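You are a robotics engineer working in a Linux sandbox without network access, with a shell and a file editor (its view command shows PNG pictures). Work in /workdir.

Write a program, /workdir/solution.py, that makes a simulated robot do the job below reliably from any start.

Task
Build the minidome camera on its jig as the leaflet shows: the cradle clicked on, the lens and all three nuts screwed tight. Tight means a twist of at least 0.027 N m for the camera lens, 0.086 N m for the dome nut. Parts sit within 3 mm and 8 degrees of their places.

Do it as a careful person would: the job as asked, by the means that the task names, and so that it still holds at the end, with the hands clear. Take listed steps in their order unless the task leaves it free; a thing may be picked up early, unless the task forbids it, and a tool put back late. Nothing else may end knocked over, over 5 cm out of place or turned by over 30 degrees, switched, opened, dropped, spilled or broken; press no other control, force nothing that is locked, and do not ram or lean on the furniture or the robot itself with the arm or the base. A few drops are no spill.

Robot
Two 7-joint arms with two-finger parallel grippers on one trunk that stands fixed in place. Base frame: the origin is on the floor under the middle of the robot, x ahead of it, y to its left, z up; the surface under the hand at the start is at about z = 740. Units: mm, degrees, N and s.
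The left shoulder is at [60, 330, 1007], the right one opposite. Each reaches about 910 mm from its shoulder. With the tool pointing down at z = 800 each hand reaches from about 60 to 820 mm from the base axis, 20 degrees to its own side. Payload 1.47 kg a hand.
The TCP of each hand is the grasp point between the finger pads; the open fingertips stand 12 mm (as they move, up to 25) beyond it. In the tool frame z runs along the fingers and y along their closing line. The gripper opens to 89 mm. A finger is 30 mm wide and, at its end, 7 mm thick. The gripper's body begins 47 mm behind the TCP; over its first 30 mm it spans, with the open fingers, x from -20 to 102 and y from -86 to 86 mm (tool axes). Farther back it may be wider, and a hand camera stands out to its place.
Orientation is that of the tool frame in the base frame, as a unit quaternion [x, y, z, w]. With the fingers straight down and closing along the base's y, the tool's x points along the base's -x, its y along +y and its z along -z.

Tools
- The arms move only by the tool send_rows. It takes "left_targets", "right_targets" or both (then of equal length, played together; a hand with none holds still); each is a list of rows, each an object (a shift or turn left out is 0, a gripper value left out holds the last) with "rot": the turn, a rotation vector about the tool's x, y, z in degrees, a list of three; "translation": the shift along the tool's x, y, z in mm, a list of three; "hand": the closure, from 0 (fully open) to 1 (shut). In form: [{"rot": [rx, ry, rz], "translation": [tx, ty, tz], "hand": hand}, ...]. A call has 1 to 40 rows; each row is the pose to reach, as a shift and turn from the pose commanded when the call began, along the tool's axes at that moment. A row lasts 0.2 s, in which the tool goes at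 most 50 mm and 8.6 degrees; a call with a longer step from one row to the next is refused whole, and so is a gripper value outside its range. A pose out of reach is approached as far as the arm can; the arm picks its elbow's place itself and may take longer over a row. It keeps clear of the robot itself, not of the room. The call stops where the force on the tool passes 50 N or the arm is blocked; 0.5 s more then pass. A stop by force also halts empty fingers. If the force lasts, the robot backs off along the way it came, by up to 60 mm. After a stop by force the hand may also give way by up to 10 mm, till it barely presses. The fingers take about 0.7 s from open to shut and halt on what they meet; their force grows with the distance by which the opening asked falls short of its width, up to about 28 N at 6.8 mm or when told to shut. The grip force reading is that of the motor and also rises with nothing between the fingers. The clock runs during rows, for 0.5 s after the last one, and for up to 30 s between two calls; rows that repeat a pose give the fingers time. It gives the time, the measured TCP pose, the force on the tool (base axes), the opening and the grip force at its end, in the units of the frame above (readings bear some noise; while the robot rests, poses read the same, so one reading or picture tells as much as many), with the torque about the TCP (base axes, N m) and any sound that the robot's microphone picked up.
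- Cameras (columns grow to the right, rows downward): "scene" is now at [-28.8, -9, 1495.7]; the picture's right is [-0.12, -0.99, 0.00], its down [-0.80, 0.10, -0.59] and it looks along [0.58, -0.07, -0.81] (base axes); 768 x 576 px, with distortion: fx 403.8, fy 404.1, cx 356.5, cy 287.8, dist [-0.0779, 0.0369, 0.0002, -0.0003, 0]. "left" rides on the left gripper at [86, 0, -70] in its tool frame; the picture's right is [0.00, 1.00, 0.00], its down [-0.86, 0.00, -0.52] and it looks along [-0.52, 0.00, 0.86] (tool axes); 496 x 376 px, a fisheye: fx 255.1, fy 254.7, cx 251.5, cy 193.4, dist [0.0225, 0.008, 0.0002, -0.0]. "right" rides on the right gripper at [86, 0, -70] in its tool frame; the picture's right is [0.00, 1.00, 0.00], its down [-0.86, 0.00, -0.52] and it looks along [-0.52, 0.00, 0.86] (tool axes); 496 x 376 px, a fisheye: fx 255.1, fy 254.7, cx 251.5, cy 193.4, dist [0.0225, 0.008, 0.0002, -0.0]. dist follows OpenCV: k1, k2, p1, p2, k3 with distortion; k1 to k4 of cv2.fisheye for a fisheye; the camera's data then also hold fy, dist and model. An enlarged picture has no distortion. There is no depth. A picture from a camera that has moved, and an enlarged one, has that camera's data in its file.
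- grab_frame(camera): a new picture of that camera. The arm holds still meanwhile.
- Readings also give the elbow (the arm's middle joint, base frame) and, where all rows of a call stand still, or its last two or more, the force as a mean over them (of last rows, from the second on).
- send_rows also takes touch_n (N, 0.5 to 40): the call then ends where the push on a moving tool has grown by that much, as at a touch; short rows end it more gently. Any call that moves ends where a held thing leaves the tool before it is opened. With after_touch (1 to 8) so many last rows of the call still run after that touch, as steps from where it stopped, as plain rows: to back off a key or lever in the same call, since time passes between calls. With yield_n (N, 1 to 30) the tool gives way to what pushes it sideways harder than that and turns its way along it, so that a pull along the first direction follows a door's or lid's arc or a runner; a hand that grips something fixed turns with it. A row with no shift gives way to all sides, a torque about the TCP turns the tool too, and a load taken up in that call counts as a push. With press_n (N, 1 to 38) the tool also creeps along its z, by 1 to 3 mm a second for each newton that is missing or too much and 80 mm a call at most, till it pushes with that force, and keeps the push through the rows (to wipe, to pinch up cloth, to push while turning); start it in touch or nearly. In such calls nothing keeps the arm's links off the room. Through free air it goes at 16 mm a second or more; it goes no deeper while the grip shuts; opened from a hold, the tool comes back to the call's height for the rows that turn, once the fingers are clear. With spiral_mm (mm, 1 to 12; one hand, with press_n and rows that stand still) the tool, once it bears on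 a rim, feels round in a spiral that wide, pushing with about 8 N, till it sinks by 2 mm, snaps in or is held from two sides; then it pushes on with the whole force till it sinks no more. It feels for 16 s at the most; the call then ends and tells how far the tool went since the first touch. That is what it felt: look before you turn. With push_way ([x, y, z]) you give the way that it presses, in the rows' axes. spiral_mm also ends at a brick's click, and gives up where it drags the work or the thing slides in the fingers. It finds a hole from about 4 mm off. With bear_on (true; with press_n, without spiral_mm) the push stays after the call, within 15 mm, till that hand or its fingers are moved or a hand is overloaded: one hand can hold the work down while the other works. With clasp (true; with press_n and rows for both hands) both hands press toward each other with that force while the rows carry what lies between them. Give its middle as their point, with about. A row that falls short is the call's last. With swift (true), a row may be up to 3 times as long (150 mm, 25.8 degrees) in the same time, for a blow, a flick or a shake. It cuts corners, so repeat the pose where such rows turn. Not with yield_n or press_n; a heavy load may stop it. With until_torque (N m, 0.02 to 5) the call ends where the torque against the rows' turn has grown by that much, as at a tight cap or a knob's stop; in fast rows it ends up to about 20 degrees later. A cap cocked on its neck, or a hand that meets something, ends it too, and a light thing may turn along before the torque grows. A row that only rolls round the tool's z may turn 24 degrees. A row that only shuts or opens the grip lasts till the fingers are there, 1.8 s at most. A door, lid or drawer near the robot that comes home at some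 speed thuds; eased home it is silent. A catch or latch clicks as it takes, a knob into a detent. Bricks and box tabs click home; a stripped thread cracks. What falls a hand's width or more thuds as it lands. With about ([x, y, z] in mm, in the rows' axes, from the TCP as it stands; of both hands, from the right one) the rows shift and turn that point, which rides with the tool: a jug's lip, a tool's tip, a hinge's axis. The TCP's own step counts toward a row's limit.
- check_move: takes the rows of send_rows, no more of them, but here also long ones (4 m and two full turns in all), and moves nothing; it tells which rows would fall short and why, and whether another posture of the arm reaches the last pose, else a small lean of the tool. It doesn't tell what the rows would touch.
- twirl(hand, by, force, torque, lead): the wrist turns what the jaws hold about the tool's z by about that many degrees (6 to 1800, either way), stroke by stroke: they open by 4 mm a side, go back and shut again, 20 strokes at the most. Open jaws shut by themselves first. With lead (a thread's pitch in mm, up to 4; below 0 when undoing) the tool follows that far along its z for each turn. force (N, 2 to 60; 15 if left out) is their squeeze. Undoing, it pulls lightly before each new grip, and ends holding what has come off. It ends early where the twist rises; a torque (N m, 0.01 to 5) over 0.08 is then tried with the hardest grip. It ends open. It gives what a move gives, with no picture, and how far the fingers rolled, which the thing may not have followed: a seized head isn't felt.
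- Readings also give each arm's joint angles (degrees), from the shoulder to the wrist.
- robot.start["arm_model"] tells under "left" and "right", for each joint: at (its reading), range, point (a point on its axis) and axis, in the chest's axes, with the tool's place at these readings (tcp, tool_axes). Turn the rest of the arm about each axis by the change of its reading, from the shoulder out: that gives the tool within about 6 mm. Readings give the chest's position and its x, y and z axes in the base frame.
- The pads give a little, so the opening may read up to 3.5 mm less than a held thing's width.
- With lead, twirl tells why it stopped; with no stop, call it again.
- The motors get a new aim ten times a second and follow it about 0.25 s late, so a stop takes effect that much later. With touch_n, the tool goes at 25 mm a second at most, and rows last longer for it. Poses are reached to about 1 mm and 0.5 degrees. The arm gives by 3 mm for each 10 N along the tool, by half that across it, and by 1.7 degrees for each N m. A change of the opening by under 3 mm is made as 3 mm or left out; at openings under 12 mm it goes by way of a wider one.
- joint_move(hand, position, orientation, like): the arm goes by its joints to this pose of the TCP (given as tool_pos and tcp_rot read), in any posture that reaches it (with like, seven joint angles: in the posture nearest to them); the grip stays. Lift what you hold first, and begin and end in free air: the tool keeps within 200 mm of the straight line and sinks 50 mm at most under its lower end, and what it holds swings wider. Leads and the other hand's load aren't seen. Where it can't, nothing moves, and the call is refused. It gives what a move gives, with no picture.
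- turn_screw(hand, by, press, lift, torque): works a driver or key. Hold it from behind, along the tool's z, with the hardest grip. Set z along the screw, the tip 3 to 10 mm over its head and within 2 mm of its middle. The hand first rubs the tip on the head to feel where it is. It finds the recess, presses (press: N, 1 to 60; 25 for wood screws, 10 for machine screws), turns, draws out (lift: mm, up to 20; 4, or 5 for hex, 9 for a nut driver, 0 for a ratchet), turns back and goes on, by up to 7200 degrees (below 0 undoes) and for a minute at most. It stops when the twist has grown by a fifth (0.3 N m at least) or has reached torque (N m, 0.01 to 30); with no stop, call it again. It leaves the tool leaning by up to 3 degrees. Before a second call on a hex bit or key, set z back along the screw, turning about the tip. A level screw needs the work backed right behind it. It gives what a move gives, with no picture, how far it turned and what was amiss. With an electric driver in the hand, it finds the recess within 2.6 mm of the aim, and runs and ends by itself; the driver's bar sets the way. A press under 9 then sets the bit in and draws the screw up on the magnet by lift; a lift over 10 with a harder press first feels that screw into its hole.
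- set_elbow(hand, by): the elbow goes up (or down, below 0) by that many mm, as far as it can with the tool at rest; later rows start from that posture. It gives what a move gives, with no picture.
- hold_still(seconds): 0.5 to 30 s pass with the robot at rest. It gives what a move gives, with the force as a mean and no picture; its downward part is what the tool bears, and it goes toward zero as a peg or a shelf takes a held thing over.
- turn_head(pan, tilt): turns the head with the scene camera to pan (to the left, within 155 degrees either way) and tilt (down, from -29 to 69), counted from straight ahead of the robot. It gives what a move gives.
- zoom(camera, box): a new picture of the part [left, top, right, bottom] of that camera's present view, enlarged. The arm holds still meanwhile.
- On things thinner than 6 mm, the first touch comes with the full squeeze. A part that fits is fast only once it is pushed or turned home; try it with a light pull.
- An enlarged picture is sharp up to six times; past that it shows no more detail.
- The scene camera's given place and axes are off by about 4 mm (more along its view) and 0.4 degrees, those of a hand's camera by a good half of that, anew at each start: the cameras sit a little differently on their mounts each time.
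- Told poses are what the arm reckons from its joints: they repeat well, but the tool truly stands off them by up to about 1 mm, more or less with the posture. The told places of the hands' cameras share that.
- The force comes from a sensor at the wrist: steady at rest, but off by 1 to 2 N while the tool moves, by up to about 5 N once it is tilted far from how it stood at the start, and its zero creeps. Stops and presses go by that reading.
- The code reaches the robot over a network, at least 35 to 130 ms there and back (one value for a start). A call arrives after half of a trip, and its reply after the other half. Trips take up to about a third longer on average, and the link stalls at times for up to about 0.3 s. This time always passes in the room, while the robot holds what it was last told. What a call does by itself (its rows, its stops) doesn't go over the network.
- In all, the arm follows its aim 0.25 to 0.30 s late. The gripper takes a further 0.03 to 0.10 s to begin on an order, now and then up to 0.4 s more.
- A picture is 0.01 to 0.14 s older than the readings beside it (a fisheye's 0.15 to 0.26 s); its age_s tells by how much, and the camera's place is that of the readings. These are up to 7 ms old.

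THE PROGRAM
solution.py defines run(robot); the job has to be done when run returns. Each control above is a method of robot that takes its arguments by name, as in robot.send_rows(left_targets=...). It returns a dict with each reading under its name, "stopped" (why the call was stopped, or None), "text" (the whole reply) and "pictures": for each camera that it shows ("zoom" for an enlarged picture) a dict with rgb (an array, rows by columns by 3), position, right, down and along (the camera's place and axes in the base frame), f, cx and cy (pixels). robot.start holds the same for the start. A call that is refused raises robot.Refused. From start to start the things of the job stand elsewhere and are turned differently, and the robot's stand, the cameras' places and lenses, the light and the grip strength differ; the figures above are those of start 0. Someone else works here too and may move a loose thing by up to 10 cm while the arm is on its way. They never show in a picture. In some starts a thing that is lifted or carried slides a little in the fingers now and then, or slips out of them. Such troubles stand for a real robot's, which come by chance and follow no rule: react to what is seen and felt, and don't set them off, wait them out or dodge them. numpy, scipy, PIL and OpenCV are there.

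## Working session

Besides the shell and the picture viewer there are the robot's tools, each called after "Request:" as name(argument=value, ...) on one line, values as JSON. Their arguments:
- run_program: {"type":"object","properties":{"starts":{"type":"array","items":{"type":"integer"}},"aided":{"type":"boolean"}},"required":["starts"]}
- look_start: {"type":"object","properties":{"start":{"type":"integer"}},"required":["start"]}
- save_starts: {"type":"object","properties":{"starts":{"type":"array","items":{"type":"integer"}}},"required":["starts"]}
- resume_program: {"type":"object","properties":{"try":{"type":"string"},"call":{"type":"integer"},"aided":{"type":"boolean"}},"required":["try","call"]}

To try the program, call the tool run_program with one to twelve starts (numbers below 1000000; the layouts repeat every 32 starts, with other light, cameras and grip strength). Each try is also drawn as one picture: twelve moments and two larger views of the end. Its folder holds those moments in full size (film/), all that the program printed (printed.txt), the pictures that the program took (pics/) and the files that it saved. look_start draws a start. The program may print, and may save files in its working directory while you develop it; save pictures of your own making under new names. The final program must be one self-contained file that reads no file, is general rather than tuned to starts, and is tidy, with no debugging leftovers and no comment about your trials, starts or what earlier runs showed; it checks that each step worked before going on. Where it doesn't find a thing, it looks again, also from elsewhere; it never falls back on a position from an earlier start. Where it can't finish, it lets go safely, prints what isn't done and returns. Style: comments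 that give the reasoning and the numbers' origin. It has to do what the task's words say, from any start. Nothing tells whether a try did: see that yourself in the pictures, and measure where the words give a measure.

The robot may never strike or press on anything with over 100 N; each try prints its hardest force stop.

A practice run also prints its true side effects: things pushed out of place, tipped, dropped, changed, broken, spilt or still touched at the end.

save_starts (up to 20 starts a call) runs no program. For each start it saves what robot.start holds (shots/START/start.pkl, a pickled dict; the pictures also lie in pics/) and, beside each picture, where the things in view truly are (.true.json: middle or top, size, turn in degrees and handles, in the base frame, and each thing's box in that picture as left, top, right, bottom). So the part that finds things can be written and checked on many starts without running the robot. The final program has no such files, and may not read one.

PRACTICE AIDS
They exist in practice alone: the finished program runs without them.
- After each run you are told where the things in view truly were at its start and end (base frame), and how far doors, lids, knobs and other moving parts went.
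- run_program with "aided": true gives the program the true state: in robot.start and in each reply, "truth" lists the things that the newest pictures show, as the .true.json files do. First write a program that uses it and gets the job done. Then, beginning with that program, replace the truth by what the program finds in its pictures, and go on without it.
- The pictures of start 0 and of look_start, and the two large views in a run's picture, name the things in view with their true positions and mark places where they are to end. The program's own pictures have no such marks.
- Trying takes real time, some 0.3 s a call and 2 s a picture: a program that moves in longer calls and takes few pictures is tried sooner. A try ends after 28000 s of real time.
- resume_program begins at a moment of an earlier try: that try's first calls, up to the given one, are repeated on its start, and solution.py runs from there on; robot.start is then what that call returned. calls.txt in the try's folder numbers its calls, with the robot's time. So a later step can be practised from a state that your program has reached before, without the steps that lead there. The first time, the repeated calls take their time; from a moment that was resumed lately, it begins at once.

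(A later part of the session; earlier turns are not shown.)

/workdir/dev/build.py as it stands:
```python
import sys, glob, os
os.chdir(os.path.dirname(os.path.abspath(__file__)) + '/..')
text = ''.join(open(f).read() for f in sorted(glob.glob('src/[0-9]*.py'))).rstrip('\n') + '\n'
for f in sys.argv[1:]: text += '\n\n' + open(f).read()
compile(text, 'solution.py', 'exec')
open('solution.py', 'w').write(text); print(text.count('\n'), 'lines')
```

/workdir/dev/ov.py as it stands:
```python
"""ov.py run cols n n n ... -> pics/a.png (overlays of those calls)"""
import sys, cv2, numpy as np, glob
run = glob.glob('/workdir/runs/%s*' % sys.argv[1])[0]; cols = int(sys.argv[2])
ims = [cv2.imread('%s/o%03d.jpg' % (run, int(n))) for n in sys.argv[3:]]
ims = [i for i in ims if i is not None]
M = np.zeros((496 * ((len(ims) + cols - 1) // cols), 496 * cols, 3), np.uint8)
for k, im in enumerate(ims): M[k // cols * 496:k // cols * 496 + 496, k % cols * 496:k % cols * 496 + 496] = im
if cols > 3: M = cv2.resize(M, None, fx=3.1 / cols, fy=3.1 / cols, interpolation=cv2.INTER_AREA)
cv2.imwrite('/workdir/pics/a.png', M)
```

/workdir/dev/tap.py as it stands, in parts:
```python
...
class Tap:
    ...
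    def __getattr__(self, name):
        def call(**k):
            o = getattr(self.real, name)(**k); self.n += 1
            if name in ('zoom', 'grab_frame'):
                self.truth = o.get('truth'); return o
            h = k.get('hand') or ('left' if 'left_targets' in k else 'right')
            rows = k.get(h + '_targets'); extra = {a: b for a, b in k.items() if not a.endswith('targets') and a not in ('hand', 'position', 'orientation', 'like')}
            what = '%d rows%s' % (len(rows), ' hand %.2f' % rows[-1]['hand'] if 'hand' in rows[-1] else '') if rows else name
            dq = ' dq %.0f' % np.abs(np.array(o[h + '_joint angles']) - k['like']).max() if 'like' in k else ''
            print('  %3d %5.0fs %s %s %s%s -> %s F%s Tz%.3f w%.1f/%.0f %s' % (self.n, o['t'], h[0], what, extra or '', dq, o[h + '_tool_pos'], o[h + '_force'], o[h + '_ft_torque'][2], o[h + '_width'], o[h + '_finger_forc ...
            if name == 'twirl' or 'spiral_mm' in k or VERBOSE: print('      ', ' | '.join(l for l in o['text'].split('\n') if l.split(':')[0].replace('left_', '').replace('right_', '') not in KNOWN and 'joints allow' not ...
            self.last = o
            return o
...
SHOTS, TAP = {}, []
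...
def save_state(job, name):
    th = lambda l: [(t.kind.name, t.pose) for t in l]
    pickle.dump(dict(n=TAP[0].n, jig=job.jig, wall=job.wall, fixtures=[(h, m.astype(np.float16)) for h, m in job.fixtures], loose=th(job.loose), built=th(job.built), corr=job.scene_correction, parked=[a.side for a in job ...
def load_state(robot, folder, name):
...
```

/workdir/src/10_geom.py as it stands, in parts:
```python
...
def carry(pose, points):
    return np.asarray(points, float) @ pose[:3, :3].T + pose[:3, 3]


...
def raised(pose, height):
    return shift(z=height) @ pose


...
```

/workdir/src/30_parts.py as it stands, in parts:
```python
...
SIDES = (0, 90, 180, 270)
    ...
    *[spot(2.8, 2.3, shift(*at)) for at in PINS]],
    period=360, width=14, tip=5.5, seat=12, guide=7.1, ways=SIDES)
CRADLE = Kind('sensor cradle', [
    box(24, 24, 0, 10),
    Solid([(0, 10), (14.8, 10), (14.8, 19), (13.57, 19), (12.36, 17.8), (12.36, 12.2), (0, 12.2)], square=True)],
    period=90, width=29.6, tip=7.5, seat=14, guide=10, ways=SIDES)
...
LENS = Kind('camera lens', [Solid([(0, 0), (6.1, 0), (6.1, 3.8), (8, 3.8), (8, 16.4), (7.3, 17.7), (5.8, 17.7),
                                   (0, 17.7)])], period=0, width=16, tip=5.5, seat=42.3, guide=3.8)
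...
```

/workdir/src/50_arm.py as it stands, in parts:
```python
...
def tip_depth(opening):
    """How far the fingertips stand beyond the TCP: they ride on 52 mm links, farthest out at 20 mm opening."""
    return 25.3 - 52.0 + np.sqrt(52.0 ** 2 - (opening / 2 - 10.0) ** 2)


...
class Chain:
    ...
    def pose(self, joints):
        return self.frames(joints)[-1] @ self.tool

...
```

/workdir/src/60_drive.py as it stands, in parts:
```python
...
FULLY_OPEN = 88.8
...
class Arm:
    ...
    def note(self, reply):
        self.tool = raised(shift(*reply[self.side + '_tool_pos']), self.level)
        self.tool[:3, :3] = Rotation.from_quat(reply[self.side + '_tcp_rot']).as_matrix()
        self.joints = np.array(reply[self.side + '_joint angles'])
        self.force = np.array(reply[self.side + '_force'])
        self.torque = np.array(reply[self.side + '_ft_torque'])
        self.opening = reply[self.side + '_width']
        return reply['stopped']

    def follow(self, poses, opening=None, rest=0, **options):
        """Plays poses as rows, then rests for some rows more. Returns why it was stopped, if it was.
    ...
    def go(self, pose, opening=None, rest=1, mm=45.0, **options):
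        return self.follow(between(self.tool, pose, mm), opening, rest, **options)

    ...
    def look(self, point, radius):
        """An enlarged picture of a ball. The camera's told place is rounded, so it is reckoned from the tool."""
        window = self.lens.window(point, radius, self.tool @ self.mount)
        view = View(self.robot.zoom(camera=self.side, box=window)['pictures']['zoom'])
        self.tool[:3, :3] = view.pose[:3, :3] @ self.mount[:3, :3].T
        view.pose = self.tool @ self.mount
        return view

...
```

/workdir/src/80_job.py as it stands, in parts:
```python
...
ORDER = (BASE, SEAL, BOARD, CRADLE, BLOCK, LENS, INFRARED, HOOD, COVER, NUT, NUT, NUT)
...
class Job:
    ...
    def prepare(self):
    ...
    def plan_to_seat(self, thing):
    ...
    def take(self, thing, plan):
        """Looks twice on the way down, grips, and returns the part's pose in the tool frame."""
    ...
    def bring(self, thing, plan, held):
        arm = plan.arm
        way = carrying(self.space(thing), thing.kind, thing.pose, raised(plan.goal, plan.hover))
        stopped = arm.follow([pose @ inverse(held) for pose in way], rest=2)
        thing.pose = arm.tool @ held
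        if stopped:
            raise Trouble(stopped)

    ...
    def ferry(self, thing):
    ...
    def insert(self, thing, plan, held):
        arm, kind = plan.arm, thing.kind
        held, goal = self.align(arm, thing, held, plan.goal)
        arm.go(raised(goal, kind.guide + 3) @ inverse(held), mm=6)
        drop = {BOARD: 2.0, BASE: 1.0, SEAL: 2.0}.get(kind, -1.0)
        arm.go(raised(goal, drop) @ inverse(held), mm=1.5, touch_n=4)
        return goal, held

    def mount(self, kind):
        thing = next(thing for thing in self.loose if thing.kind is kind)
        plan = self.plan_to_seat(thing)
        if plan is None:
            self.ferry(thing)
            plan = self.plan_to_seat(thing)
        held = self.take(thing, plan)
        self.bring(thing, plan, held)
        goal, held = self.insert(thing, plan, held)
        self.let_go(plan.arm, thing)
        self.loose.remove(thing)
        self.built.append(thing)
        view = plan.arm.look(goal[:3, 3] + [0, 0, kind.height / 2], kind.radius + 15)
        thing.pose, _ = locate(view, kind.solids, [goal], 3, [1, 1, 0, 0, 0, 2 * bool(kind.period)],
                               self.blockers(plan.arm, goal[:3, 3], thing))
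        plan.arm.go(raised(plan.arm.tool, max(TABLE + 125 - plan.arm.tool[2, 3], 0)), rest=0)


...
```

```bash
cd /workdir && python3 dev/ov.py 009_start9 3 $(ls runs/009_start9/o*.jpg | sed 's/.*\/o0*//; s/.jpg//' | tail -10 | sed -n '1p;2p;5p;6p;9p;10p')
```

```text
(no output)
```

View /workdir/pics/a.png

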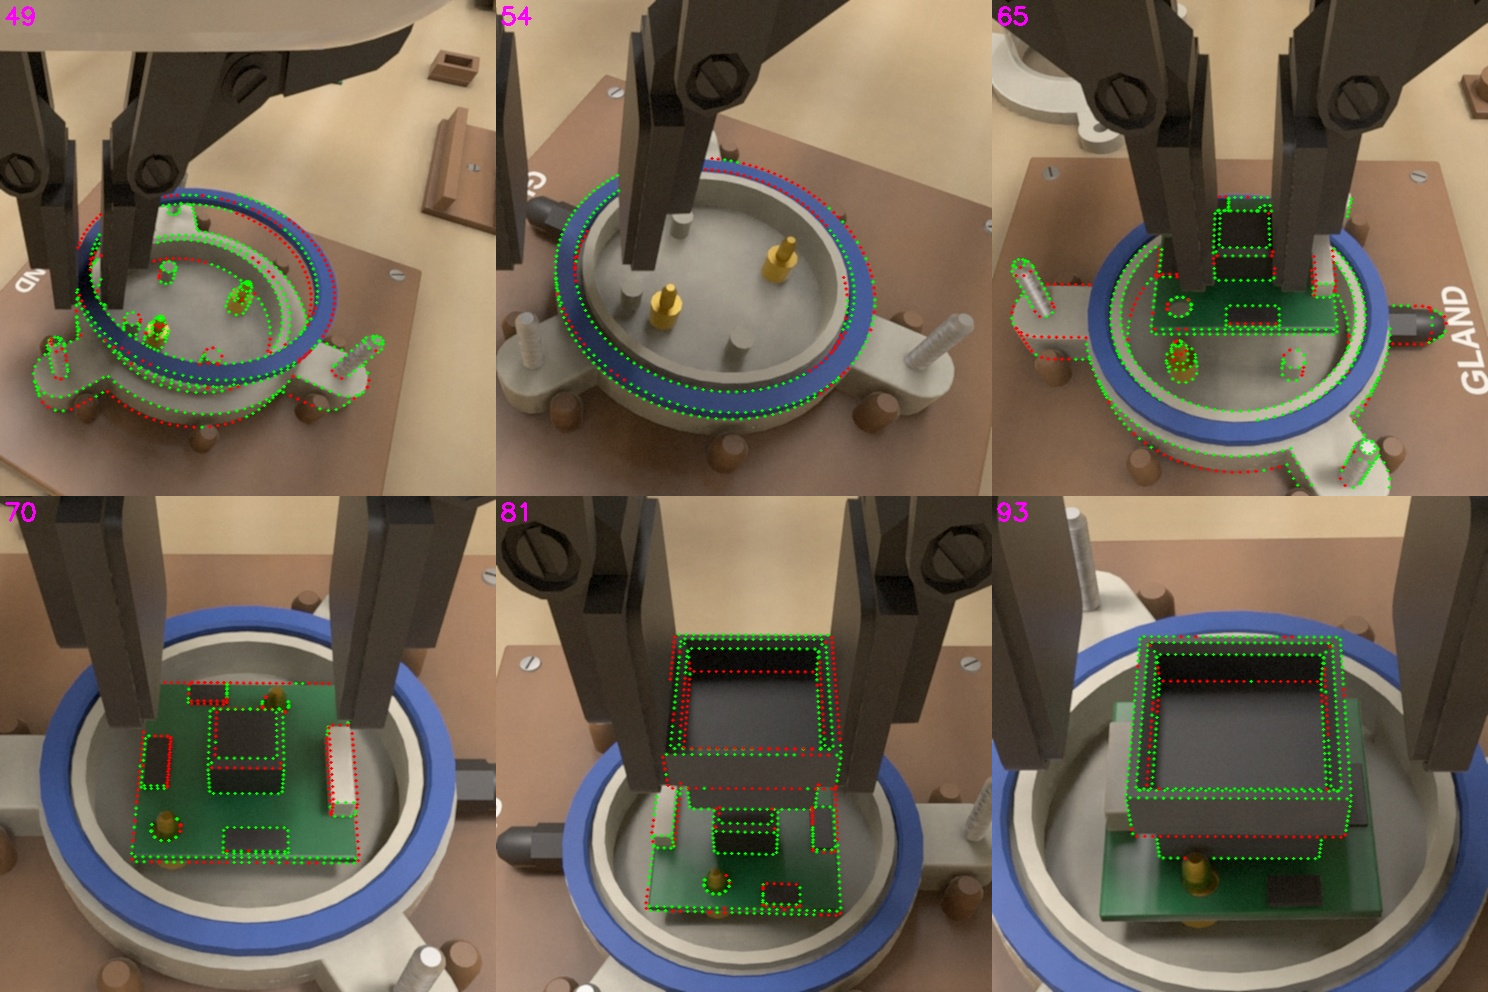

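```bash
cd /workdir && cat > /tmp/tail.py <<'EOF'
KEEP = True
VERBOSE = True
def _run(robot):
    job = load_state(robot.real, '009_start9', '3_cradle'); TAP[0].n = 83
    arm = job.left
    for f in (15, 19, 23, 27, 31, 35):
        arm.follow([arm.tool], rest=7, press_n=f)
    arm.follow([arm.tool], rest=7, press_n=2)
EOF
python3 dev/build.py dev/tap.py /tmp/tail.py
```

```text
1382 lines
```

Request:
resume_program(try="009_start9", call=83)

```text
start 9: the program ran to its end; ended at 146 s after 7 calls; force stops 0; side effects: md board is still touched; md cradle is still touched; picture: runs/010_start9/film.png
truly, at the start (base frame, mm): dome base middle [433.0, 50.0, 756.0], turned 47.0 degrees; blue sealing ring middle [748.0, 151.0, 754.0], turned -90.0 degrees; camera board middle [638.0, 239.0, 746.0], turned 103.0 degrees; sensor block middle [572.0, 186.0, 750.0], turned -63.0 degrees; infrared ring middle [608.0, -360.0, 744.0], turned -81.0 degrees; lens hood middle [801.0, -297.0, 745.0], turned -92.0 degrees; dome cover middle [719.0, -185.0, 768.0], turned 17.0 degrees; sensor cradle middle [567.0, 288.0, 749.0], turned 131.0 degrees; camera lens middle [681.0, -287.0, 749.0], turned -120.0 degrees; dome nut middle [615.0, -276.0, 747.0], turned -51.0 degrees; dome nut middle [773.0, -74.0, 747.0], turned 107.0 degrees; dome nut middle [585.0, -197.0, 747.0], turned 45.0 degrees; yellow network plug middle [662.0, 426.0, 746.0], turned -90.0 degrees; green power plug middle [660.0, 491.0, 746.0], turned -90.0 degrees
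truly, at the end (base frame, mm): dome base middle [651.0, -39.0, 768.0], turned -90.0 degrees; blue sealing ring middle [648.0, -40.0, 766.0], turned -93.0 degrees; camera board middle [649.0, -39.0, 770.0], turned -90.0 degrees; sensor block middle [572.0, 186.0, 750.0], turned -63.0 degrees; infrared ring middle [608.0, -360.0, 744.0], turned -81.0 degrees; lens hood middle [801.0, -297.0, 745.0], turned -92.0 degrees; dome cover middle [719.0, -185.0, 768.0], turned 17.0 degrees; sensor cradle middle [649.0, -39.0, 776.0], turned 89.0 degrees; camera lens middle [681.0, -287.0, 749.0], turned -120.0 degrees; dome nut middle [615.0, -276.0, 747.0], turned -51.0 degrees; dome nut middle [773.0, -74.0, 747.0], turned 107.0 degrees; dome nut middle [585.0, -197.0, 747.0], turned 45.0 degrees; leaflet middle [945.0, -39.0, 873.0], turned -90.0 degrees; dome screw carton middle [988.0, -314.0, 777.0], turned -87.0 degrees; drying sachet carton middle [878.0, -414.0, 757.0], turned -152.0 degrees
   84   132s l 8 rows {'press_n': 15} -> [649.8, -40.7, 799.7] F[-7.4, 4.5, 14.9] Tz0.070 w29.7/28 
       left_mean force: [-6.66, 4.12, 13.42] | right_mean force: [-0.21, -0.78, -0.18]
   85   134s l 8 rows {'press_n': 19} -> [649.7, -40.9, 799.6] F[-7.8, 5.3, 18.2] Tz0.080 w29.7/28 
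       left_mean force: [-8.44, 5.52, 18.18] | right_mean force: [-0.2, -0.79, -0.18]
   86   137s l 8 rows {'press_n': 23} -> [650.1, -40.9, 798.5] F[-13.0, 8.3, 23.9] Tz0.050 w29.7/28  heard=snap
       left_mean force: [-10.71, 6.87, 22.03] | right_mean force: [-0.19, -0.82, -0.17] | heard: snap
   87   139s l 8 rows {'press_n': 27} -> [649.8, -41.3, 796.9] F[-12.7, 7.6, 26.1] Tz0.060 w29.7/28 
       left_mean force: [-12.62, 7.75, 25.58] | right_mean force: [-0.14, -0.84, -0.17]
   88   141s l 8 rows {'press_n': 31} -> [649.7, -41.6, 796.1] F[-16.6, 10.0, 32.2] Tz0.060 w29.7/27 
       left_mean force: [-14.91, 9.03, 30.28] | right_mean force: [-0.16, -0.85, -0.12]
   89   143s l 8 rows {'press_n': 35} -> [649.8, -41.6, 796.0] F[-17.8, 10.9, 34.9] Tz0.060 w29.7/27 
       left_mean force: [-17.37, 10.55, 34.4] | right_mean force: [-0.15, -0.83, -0.09]
   90   146s l 8 rows {'press_n': 2} -> [649.3, -40.6, 796.1] F[-0.4, -2.1, 2.4] Tz0.040 w29.7/28 
       left_mean force: [-2.74, 0.38, 7.36] | right_mean force: [-0.14, -0.84, -0.04]
```

```bash
cd /workdir
cat > /tmp/tail.py <<'EOF'
KEEP = True
VERBOSE = True
def _run(robot):
    job = load_state(robot.real, '009_start9', '3_cradle'); TAP[0].n = 83
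    arm = job.left
    at = arm.tool.copy()
    arm.follow([arm.tool], opening=40)
    arm.go(raised(at, 17)); arm.follow([arm.tool], opening=21.3)
    arm.go(raised(at, 8), mm=2, touch_n=3)
    for f in (12, 20, 28, 2):
        try: arm.follow([arm.tool], rest=9, press_n=f, yield_n=2)
        except robot.Refused as e: print(e); break
        v = arm.look(carry(arm.tool, [0, 0, 25]), 35); cv2.imwrite('p%d.jpg' % f, v.rgb[::-1, ::-1, ::-1])
    arm.go(raised(arm.tool, 15))
EOF
python3 dev/build.py dev/tap.py /tmp/tail.py
```

```text
1388 lines
```

Request:
resume_program(try="009_start9", call=83)

```text
start 9: the program ran to its end; ended at 147 s after 13 calls; force stops 0; side effects: none; picture: runs/011_start9/film.png
truly, at the start (base frame, mm): dome base middle [433.0, 50.0, 756.0], turned 47.0 degrees; blue sealing ring middle [748.0, 151.0, 754.0], turned -90.0 degrees; camera board middle [638.0, 239.0, 746.0], turned 103.0 degrees; sensor block middle [572.0, 186.0, 750.0], turned -63.0 degrees; infrared ring middle [608.0, -360.0, 744.0], turned -81.0 degrees; lens hood middle [801.0, -297.0, 745.0], turned -92.0 degrees; dome cover middle [719.0, -185.0, 768.0], turned 17.0 degrees; sensor cradle middle [567.0, 288.0, 749.0], turned 131.0 degrees; camera lens middle [681.0, -287.0, 749.0], turned -120.0 degrees; dome nut middle [615.0, -276.0, 747.0], turned -51.0 degrees; dome nut middle [773.0, -74.0, 747.0], turned 107.0 degrees; dome nut middle [585.0, -197.0, 747.0], turned 45.0 degrees; yellow network plug middle [662.0, 426.0, 746.0], turned -90.0 degrees; green power plug middle [660.0, 491.0, 746.0], turned -90.0 degrees
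truly, at the end (base frame, mm): dome base middle [649.0, -38.0, 768.0], turned -90.0 degrees; blue sealing ring middle [647.0, -40.0, 766.0], turned -93.0 degrees; camera board middle [647.0, -38.0, 770.0], turned -90.0 degrees; sensor block middle [572.0, 186.0, 750.0], turned -63.0 degrees; infrared ring middle [608.0, -360.0, 744.0], turned -81.0 degrees; lens hood middle [801.0, -297.0, 745.0], turned -92.0 degrees; dome cover middle [719.0, -185.0, 768.0], turned 17.0 degrees; sensor cradle middle [647.0, -38.0, 776.0], turned 89.0 degrees; camera lens middle [681.0, -287.0, 749.0], turned -120.0 degrees; dome nut middle [615.0, -276.0, 747.0], turned -51.0 degrees; dome nut middle [773.0, -74.0, 747.0], turned 107.0 degrees; dome nut middle [585.0, -197.0, 747.0], turned 45.0 degrees; leaflet middle [945.0, -39.0, 873.0], turned -90.0 degrees; dome screw carton middle [988.0, -314.0, 777.0], turned -87.0 degrees; drying sachet carton middle [878.0, -414.0, 757.0], turned -152.0 degrees
   84   131s l 1 rows hand 0.55  -> [649.6, -40.1, 797.8] F[0.1, -0.1, 0.3] Tz0.000 w40.0/0 
       left_mean force: [-0.32, 0.18, 1.23] | right_mean force: [-0.21, -0.77, -0.2]
   85   132s l 2 rows  -> [649.1, -40.7, 817.6] F[0.2, 0.1, 0.4] Tz0.000 w40.0/0 
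       
   86   133s l 1 rows hand 0.76  -> [649.2, -40.6, 817.5] F[0.2, 0.1, 0.3] Tz0.000 w20.7/0 
       left_mean force: [0.19, 0.05, 0.29] | right_mean force: [-0.21, -0.8, -0.18]
   87   135s l 6 rows {'touch_n': 3} -> [649.6, -40.7, 811.5] F[-0.1, 0.4, 0.9] Tz0.000 w20.7/0 stopped in row 6 (left hand): the force on the tool changed by as much as was asked; the commanded pose now li stopped in row 6 (left hand)=the force on the tool changed by as much as was asked; the commanded pose now lies on the row's line, as far along as the tool got
       stopped in row 6 (left hand): the force on the tool changed by as much as was asked; the commanded pose now lies on the row's line, as far along as the tool got
   88   137s l 10 rows {'press_n': 12, 'yield_n': 2} -> [649.8, -41.0, 811.2] F[-2.2, 1.7, 12.2] Tz0.020 w21.3/1 
       left_mean force: [-2.37, 1.86, 10.27] | right_mean force: [-0.16, -0.82, -0.17]
   90   140s l 10 rows {'press_n': 20, 'yield_n': 2} -> [649.7, -40.8, 810.0] F[-0.8, 1.1, 20.1] Tz0.000 w21.3/2  heard=snap
       left_mean force: [-2.19, 1.7, 18.17] | right_mean force: [-0.15, -0.84, -0.14] | heard: snap
   92   143s l 10 rows {'press_n': 28, 'yield_n': 2} -> [650.1, -40.9, 810.0] F[-1.2, 0.5, 28.4] Tz-0.010 w22.4/3 
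       left_mean force: [-1.61, 1.5, 26.47] | right_mean force: [-0.15, -0.82, -0.1]
   94   146s l 10 rows {'press_n': 2, 'yield_n': 2} -> [646.0, -38.2, 810.6] F[0.5, -0.4, 3.2] Tz0.000 w20.7/0 
       left_mean force: [1.99, -1.2, 6.81] | right_mean force: [-0.12, -0.86, -0.06]
   96   147s l 2 rows  -> [645.5, -37.5, 823.6] F[-0.4, 0.0, 0.0] Tz0.000 w20.7/0
```

```bash
cd /workdir && cat > dev/ed.py <<'EOF'
def sub(path, a, b, n=1):
    path = '/workdir/' + path; s = open(path).read(); assert s.count(a) >= 1, (path, a); open(path, 'w').write(s.replace(a, b) if n == 0 else s.replace(a, b, n))
EOF
python3 - <<'EOF'
import sys; sys.path.insert(0, 'dev'); from ed import sub
sub('src/30_parts.py', "period=360, width=14, tip=5.5, seat=12, guide=7.1, ways=SIDES)", "period=360, width=14, tip=5.8, seat=12, guide=7.1, ways=(0, 180), aside=1.5)")
sub('src/60_drive.py', "        return reply['stopped']", "        self.heard = reply.get('heard') or ''\n        return reply['stopped']")
sub('src/80_job.py', "    def mount(self, kind):", '''    def click(self, arm, cradle):
        """Presses the cradle's rim with the fingertips; in the grip it would slide before it snaps, at about 22 N."""
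        opening = 21.3      # puts the middle of each fingertip on the rim
        on_rim = arm.tool.copy()
        on_rim[:3, 3] = cradle.pose[:3, 3] + [0, 0, CRADLE.height + tip_depth(opening)]
        arm.go(raised(on_rim, 6), opening, rest=3)
        arm.go(raised(on_rim, -2), mm=2, touch_n=3)
        for force in (26, 35):
            arm.follow([arm.tool], rest=9, press_n=force, yield_n=2)
            snapped = 'snap' in arm.heard
            if snapped:
                break
        for force in (14, 2):
            arm.follow([arm.tool], rest=6, press_n=force, yield_n=1)
        arm.go(raised(arm.tool, 12), FULLY_OPEN / 2, rest=2)
        return snapped

    def mount(self, kind):''')
sub('src/80_job.py', "        plan.arm.go(raised(plan.arm.tool, max(", "        if kind is CRADLE:\n            self.click(plan.arm, thing)\n        plan.arm.go(raised(plan.arm.tool, max(")
sub('dev/tap.py', "(o['stopped'] or '')[:110])", "(o['stopped'] or '').replace('the force on the tool changed by as much as was asked; the commanded pose now lies on the row\\'s line, as far along as the tool got', 'TOUCH')[:150])")
sub('dev/tap.py', "'left j', 'right j'))", "'left j', 'right j', 'stopped'))")
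EOF
cat > /tmp/tail.py <<'EOF'
KEEP = True
def _run(robot):
    job = Job(robot)
    job.prepare()
    for kind in ORDER[:5]:
        job.mount(kind)
    thing = next(thing for thing in job.loose if thing.kind is LENS)
    plan = job.plan_to_seat(thing)
    if plan is None:
        job.ferry(thing); plan = job.plan_to_seat(thing)
    held = job.take(thing, plan); job.bring(thing, plan, held)
    goal, held = job.insert(thing, plan, held)
    thing.pose = plan.arm.tool @ held
    print('above seat', thing.pose[2, 3] - goal[2, 3])
    save_state(job, '5_lensin')
EOF
python3 dev/build.py dev/tap.py /tmp/tail.py
```

```text
1409 lines
```

Request:
run_program(starts=[14,15])

```text
start 14: the program ran to its end; ended at 116 s after 76 calls; force stops 0; side effects: md board is still touched; picture: runs/012_start14/film.png
truly, at the start (base frame, mm): dome base middle [506.0, -128.0, 756.0], turned -32.0 degrees; blue sealing ring middle [798.0, 101.0, 754.0], turned -90.0 degrees; camera board middle [695.0, 259.0, 746.0], turned 92.0 degrees; sensor block middle [452.0, 100.0, 750.0], turned 121.0 degrees; infrared ring middle [642.0, -326.0, 744.0], turned 173.0 degrees; lens hood middle [622.0, -243.0, 745.0], turned 145.0 degrees; dome cover middle [772.0, -221.0, 768.0], turned 30.0 degrees; sensor cradle middle [501.0, 161.0, 749.0], turned 63.0 degrees; camera lens middle [649.0, 138.0, 749.0], turned -24.0 degrees; dome nut middle [511.0, -317.0, 747.0], turned -81.0 degrees; dome nut middle [483.0, -382.0, 747.0], turned 40.0 degrees; dome nut middle [709.0, -340.0, 747.0], turned -114.0 degrees
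truly, at the end (base frame, mm): dome base middle [700.0, -89.0, 768.0], turned -90.0 degrees; blue sealing ring middle [699.0, -88.0, 766.0], turned -92.0 degrees; camera board middle [561.0, 60.0, 746.0], turned 92.0 degrees; sensor block middle [452.0, 100.0, 750.0], turned 121.0 degrees; infrared ring middle [642.0, -326.0, 744.0], turned 173.0 degrees; lens hood middle [622.0, -243.0, 745.0], turned 145.0 degrees; dome cover middle [772.0, -221.0, 768.0], turned 30.0 degrees; sensor cradle middle [501.0, 161.0, 749.0], turned 63.0 degrees; camera lens middle [649.0, 138.0, 749.0], turned -24.0 degrees; dome nut middle [511.0, -317.0, 747.0], turned -81.0 degrees; dome nut middle [483.0, -382.0, 747.0], turned 40.0 degrees; dome nut middle [709.0, -340.0, 747.0], turned -114.0 degrees; yellow network plug middle [711.0, 376.0, 746.0], turned -90.0 degrees; green power plug middle [710.0, 441.0, 746.0], turned -90.0 degrees; leaflet middle [976.0, -91.0, 873.0], turned -91.0 degrees
-0.15 -0.18  0.    0.03] | z free [-0.6  0.  -0.8] 0.83
   60    92s l 1 rows  -> [694.0, 259.3, 779.6] F[-0.1, 0.0, -0.2] Tz0.010 w27.9/0 
   61    93s l 4 rows {'touch_n': 6} -> [694.4, 258.3, 770.1] F[-0.2, 0.1, -0.1] Tz0.000 w27.9/0 
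   62    94s l 1 rows hand 0.93  -> [694.4, 258.3, 770.3] F[-0.1, -0.3, 0.5] Tz0.000 w14.1/20 
   63    97s l 13 rows  -> [558.6, 60.2, 780.8] F[-0.1, 0.0, -0.2] Tz0.000 w14.1/20 
   64    99s l 8 rows {'touch_n': 3} -> [558.9, 59.2, 770.3] F[-0.1, 0.1, 0.0] Tz0.010 w14.1/20 stopped in row 7 (left hand): TOUCH
   65   100s l 1 rows hand 0.68  -> [558.9, 59.2, 770.3] F[-0.2, -0.1, 0.1] Tz0.010 w27.9/0 
   66   102s l 4 rows  -> [558.6, 59.5, 791.5] F[-0.2, -0.1, -0.2] Tz0.000 w27.9/0 
   67   103s l 2 rows  -> [557.3, 59.6, 851.1] F[-0.2, 0.1, -0.5] Tz0.000 w27.9/0 
   plan right tilt 0 0.0s yaw -178 -> 0 goal [698.21 -88.74 764.  ] [38. 37. -0. 81.  0. 62. 36.]
   68   105s l joint_move  dq 1 -> [349.7, 329.8, 1180.3] F[-0.1, -0.1, -0.4] Tz0.000 w27.9/0 
   69   108s r joint_move  dq 1 -> [558.5, 60.6, 870.5] F[0.1, 0.1, 0.4] Tz0.020 w88.8/0 
   70   109s r 1 rows hand 0.68  -> [558.4, 59.9, 871.1] F[0.0, -0.1, 0.1] Tz0.020 w27.5/0 
      fit 71 board [560.55  59.15 740.  ] yaw -177.7 lean 0.0 sup 0.71 | moved [ 0.56 -0.75  0.   -0.03] | z free [-1.4  -0.11 -2.59] 0.88
   72   111s r 4 rows  -> [559.4, 58.5, 789.1] F[-0.2, -0.1, 0.2] Tz0.020 w27.5/0 
      fit 73 board [561.14  59.08 740.  ] yaw -178.0 lean 0.0 sup 0.52 | moved [ 0.6  -0.07  0.   -0.24] | z free [-2.38  0.13 -3.11] 0.83
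      fit 73 board [559.35  59.24 737.73] yaw -177.9 lean 0.5 sup 0.87 | moved [-1.19  0.08 -9.27 -0.15] | z free [ 0.01 -0.    0.02] 0.86
   74   113s r 1 rows  -> [557.4, 58.8, 782.6] F[-0.1, -0.2, 0.8] Tz0.020 w27.5/0 
   75   115s r 4 rows {'touch_n': 6} -> [557.4, 59.0, 773.3] F[-0.1, -0.1, 0.2] Tz0.010 w27.5/0 
   76   116s r 1 rows hand 0.93  -> [558.4, 60.3, 776.4] F[-1.4, -0.3, 6.4] Tz0.000 w4.4/1 
Traceback (most recent call last):
  File "solution.py", line 1391, in run
    try: _run(TAP[0])
         ~~~~^^^^^^^^
  File "solution.py", line 1400, in _run
    job.mount(kind)
    ~~~~~~~~~^^^^^^
  File "solution.py", line 1381, in mount
    return _mount(self, kind)
  File "solution.py", line 1301, in mount
    held = self.take(thing, plan)
  File "solution.py", line 1226, in take
    raise Trouble(f'the fingers closed to {arm.opening:.1f} mm on the {kind.name}')
<run_path>.Trouble: the fingers closed to 4.4 mm on the camera board

start 15: the program ran to its end; ended at 170 s after 122 calls; force stops 0; side effects: md lens is still touched; picture: runs/012_start15/film.png
truly, at the start (base frame, mm): dome base middle [409.0, -13.0, 756.0], turned -54.0 degrees; blue sealing ring middle [748.0, 151.0, 754.0], turned -90.0 degrees; camera board middle [625.0, 176.0, 746.0], turned -74.0 degrees; sensor block middle [391.0, 184.0, 750.0], turned -137.0 degrees; infrared ring middle [383.0, -158.0, 744.0], turned -162.0 degrees; lens hood middle [713.0, -337.0, 745.0], turned -11.0 degrees; dome cover middle [707.0, -202.0, 768.0], turned -42.0 degrees; sensor cradle middle [498.0, 140.0, 749.0], turned 20.0 degrees; camera lens middle [610.0, -304.0, 749.0], turned -178.0 degrees; dome nut middle [473.0, -206.0, 747.0], turned 77.0 degrees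; dome nut middle [549.0, -257.0, 747.0], turned 126.0 degrees; dome nut middle [797.0, 34.0, 747.0], turned -136.0 degrees
truly, at the end (base frame, mm): dome base middle [650.0, -39.0, 768.0], turned -90.0 degrees; blue sealing ring middle [648.0, -40.0, 766.0], turned -91.0 degrees; camera board middle [648.0, -40.0, 770.0], turned -90.0 degrees; sensor block middle [646.0, -40.0, 794.0], turned -178.0 degrees; infrared ring middle [383.0, -158.0, 744.0], turned -162.0 degrees; lens hood middle [713.0, -337.0, 745.0], turned -11.0 degrees; dome cover middle [707.0, -202.0, 768.0], turned -42.0 degrees; sensor cradle middle [648.0, -40.0, 776.0], turned 0.0 degrees; camera lens middle [647.0, -40.0, 811.0], turned -159.0 degrees; dome nut middle [473.0, -206.0, 747.0], turned 77.0 degrees; dome nut middle [549.0, -257.0, 747.0], turned 126.0 degrees; dome nut middle [797.0, 34.0, 747.0], turned -136.0 degrees; leaflet middle [942.0, -34.0, 873.0], turned -88.0 degrees; drying sachet carton middle [878.0, -414.0, 757.0], turned -152.0 degrees
 | moved [-0.17  0.56  0.    0.5 ] | z free [-0.43 -0.01  0.42] 0.72
      fit 104 cradle [641.38 -39.57 766.  ] yaw 0.6 lean 0.0 sup 0.37 | moved [-0.1   1.35  0.   -1.26] | z free [-1.15  0.27 -1.96] 0.50
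  105   149s r 3 rows  -> [641.4, -38.8, 824.8] F[-0.4, -0.1, 0.0] Tz0.010 w24.0/26 
  106   151s r 9 rows {'touch_n': 4} -> [641.9, -39.4, 820.7] F[-0.3, 0.0, 0.5] Tz0.000 w24.0/27 stopped in row 7 (right hand): TOUCH
  107   152s r 1 rows hand 0.57  -> [641.8, -39.4, 820.6] F[-0.4, 0.1, 0.1] Tz0.010 w38.1/0 
  108   153s r 4 rows  -> [641.2, -39.7, 847.7] F[-0.5, 0.0, 0.1] Tz0.010 w38.1/0 
      fit 109 block [643.84 -39.14 778.2 ] yaw -0.9 lean 0.0 sup 0.33 | moved [ 2.46  0.43  0.   -1.5 ] | z free [-0.1   0.01 -0.12] 0.33
  110   154s r 1 rows  -> [641.2, -40.2, 868.5] F[-0.5, 0.0, 0.1] Tz0.010 w38.1/0 
   plan right tilt 0 0.0s yaw 179 -> -151 goal [643.84 -39.14 794.3 ] [  3.  20.  -0. 107.  -0.  53.   4.]
  111   157s r joint_move  dq 0 -> [605.6, -302.4, 870.8] F[-0.6, -0.2, 0.2] Tz0.000 w38.1/0 
  112   158s r 1 rows hand 0.66  -> [604.8, -302.3, 871.0] F[-0.4, -0.2, 0.3] Tz0.000 w30.0/0 
      fit 113 lens [ 609.87 -305.2   740.  ] yaw -0.9 lean 0.0 sup 0.78 | moved [ 4.9  -2.53  0.    0.07] | z free [-0.46  0.04 -1.06] 0.78
  114   160s r 4 rows  -> [610.0, -305.9, 793.8] F[-0.5, -0.3, 0.1] Tz0.000 w30.0/0 
      fit 115 lens [ 611.04 -305.08  740.  ] yaw -0.5 lean 0.0 sup 0.45 | moved [1.17 0.11 0.   0.33] | z free [-1.31  0.14 -1.64] 0.71
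      fit 115 lens [ 609.89 -305.08  738.46] yaw 8.5 lean 0.6 sup 0.72 | moved [ 0.02  0.11 -8.54  9.26] | z free [-0. -0. -0.] 0.72
  116   161s r 2 rows  -> [609.8, -304.3, 788.9] F[-0.4, -0.1, 0.1] Tz0.010 w30.0/0 
  117   163s r 6 rows {'touch_n': 6} -> [609.6, -304.4, 772.5] F[-0.5, -0.1, 0.1] Tz0.010 w30.0/0 
  118   164s r 1 rows hand 0.91  -> [609.6, -304.4, 772.5] F[-0.5, 0.0, 0.2] Tz0.010 w15.9/19 
  119   167s r 13 rows  -> [643.9, -39.4, 847.0] F[-0.4, -0.2, -0.1] Tz0.000 w15.9/18 
      fit 120 lens [-0.05  0.23 30.43] yaw -65.6 lean 0.2 sup 0.64 | moved [-0.08 -0.11  0.    0.  ] | z free [-0.31 -0.01  0.31] 0.63
      fit 120 block [646.66 -40.13 778.2 ] yaw -2.1 lean 0.0 sup 0.32 | moved [ 2.81 -0.99  0.   -1.13] | z free [-0.7  -0.36 -1.25] 0.31
  121   169s r 4 rows  -> [646.7, -40.1, 835.2] F[-0.3, 0.0, 0.2] Tz0.010 w15.9/19 
  122   170s r 7 rows {'touch_n': 4} -> [647.4, -39.8, 833.9] F[-0.3, -0.2, 0.8] Tz0.000 w15.9/19 stopped in row 4 (right hand): TOUCH
above seat 5.552058059938986
```

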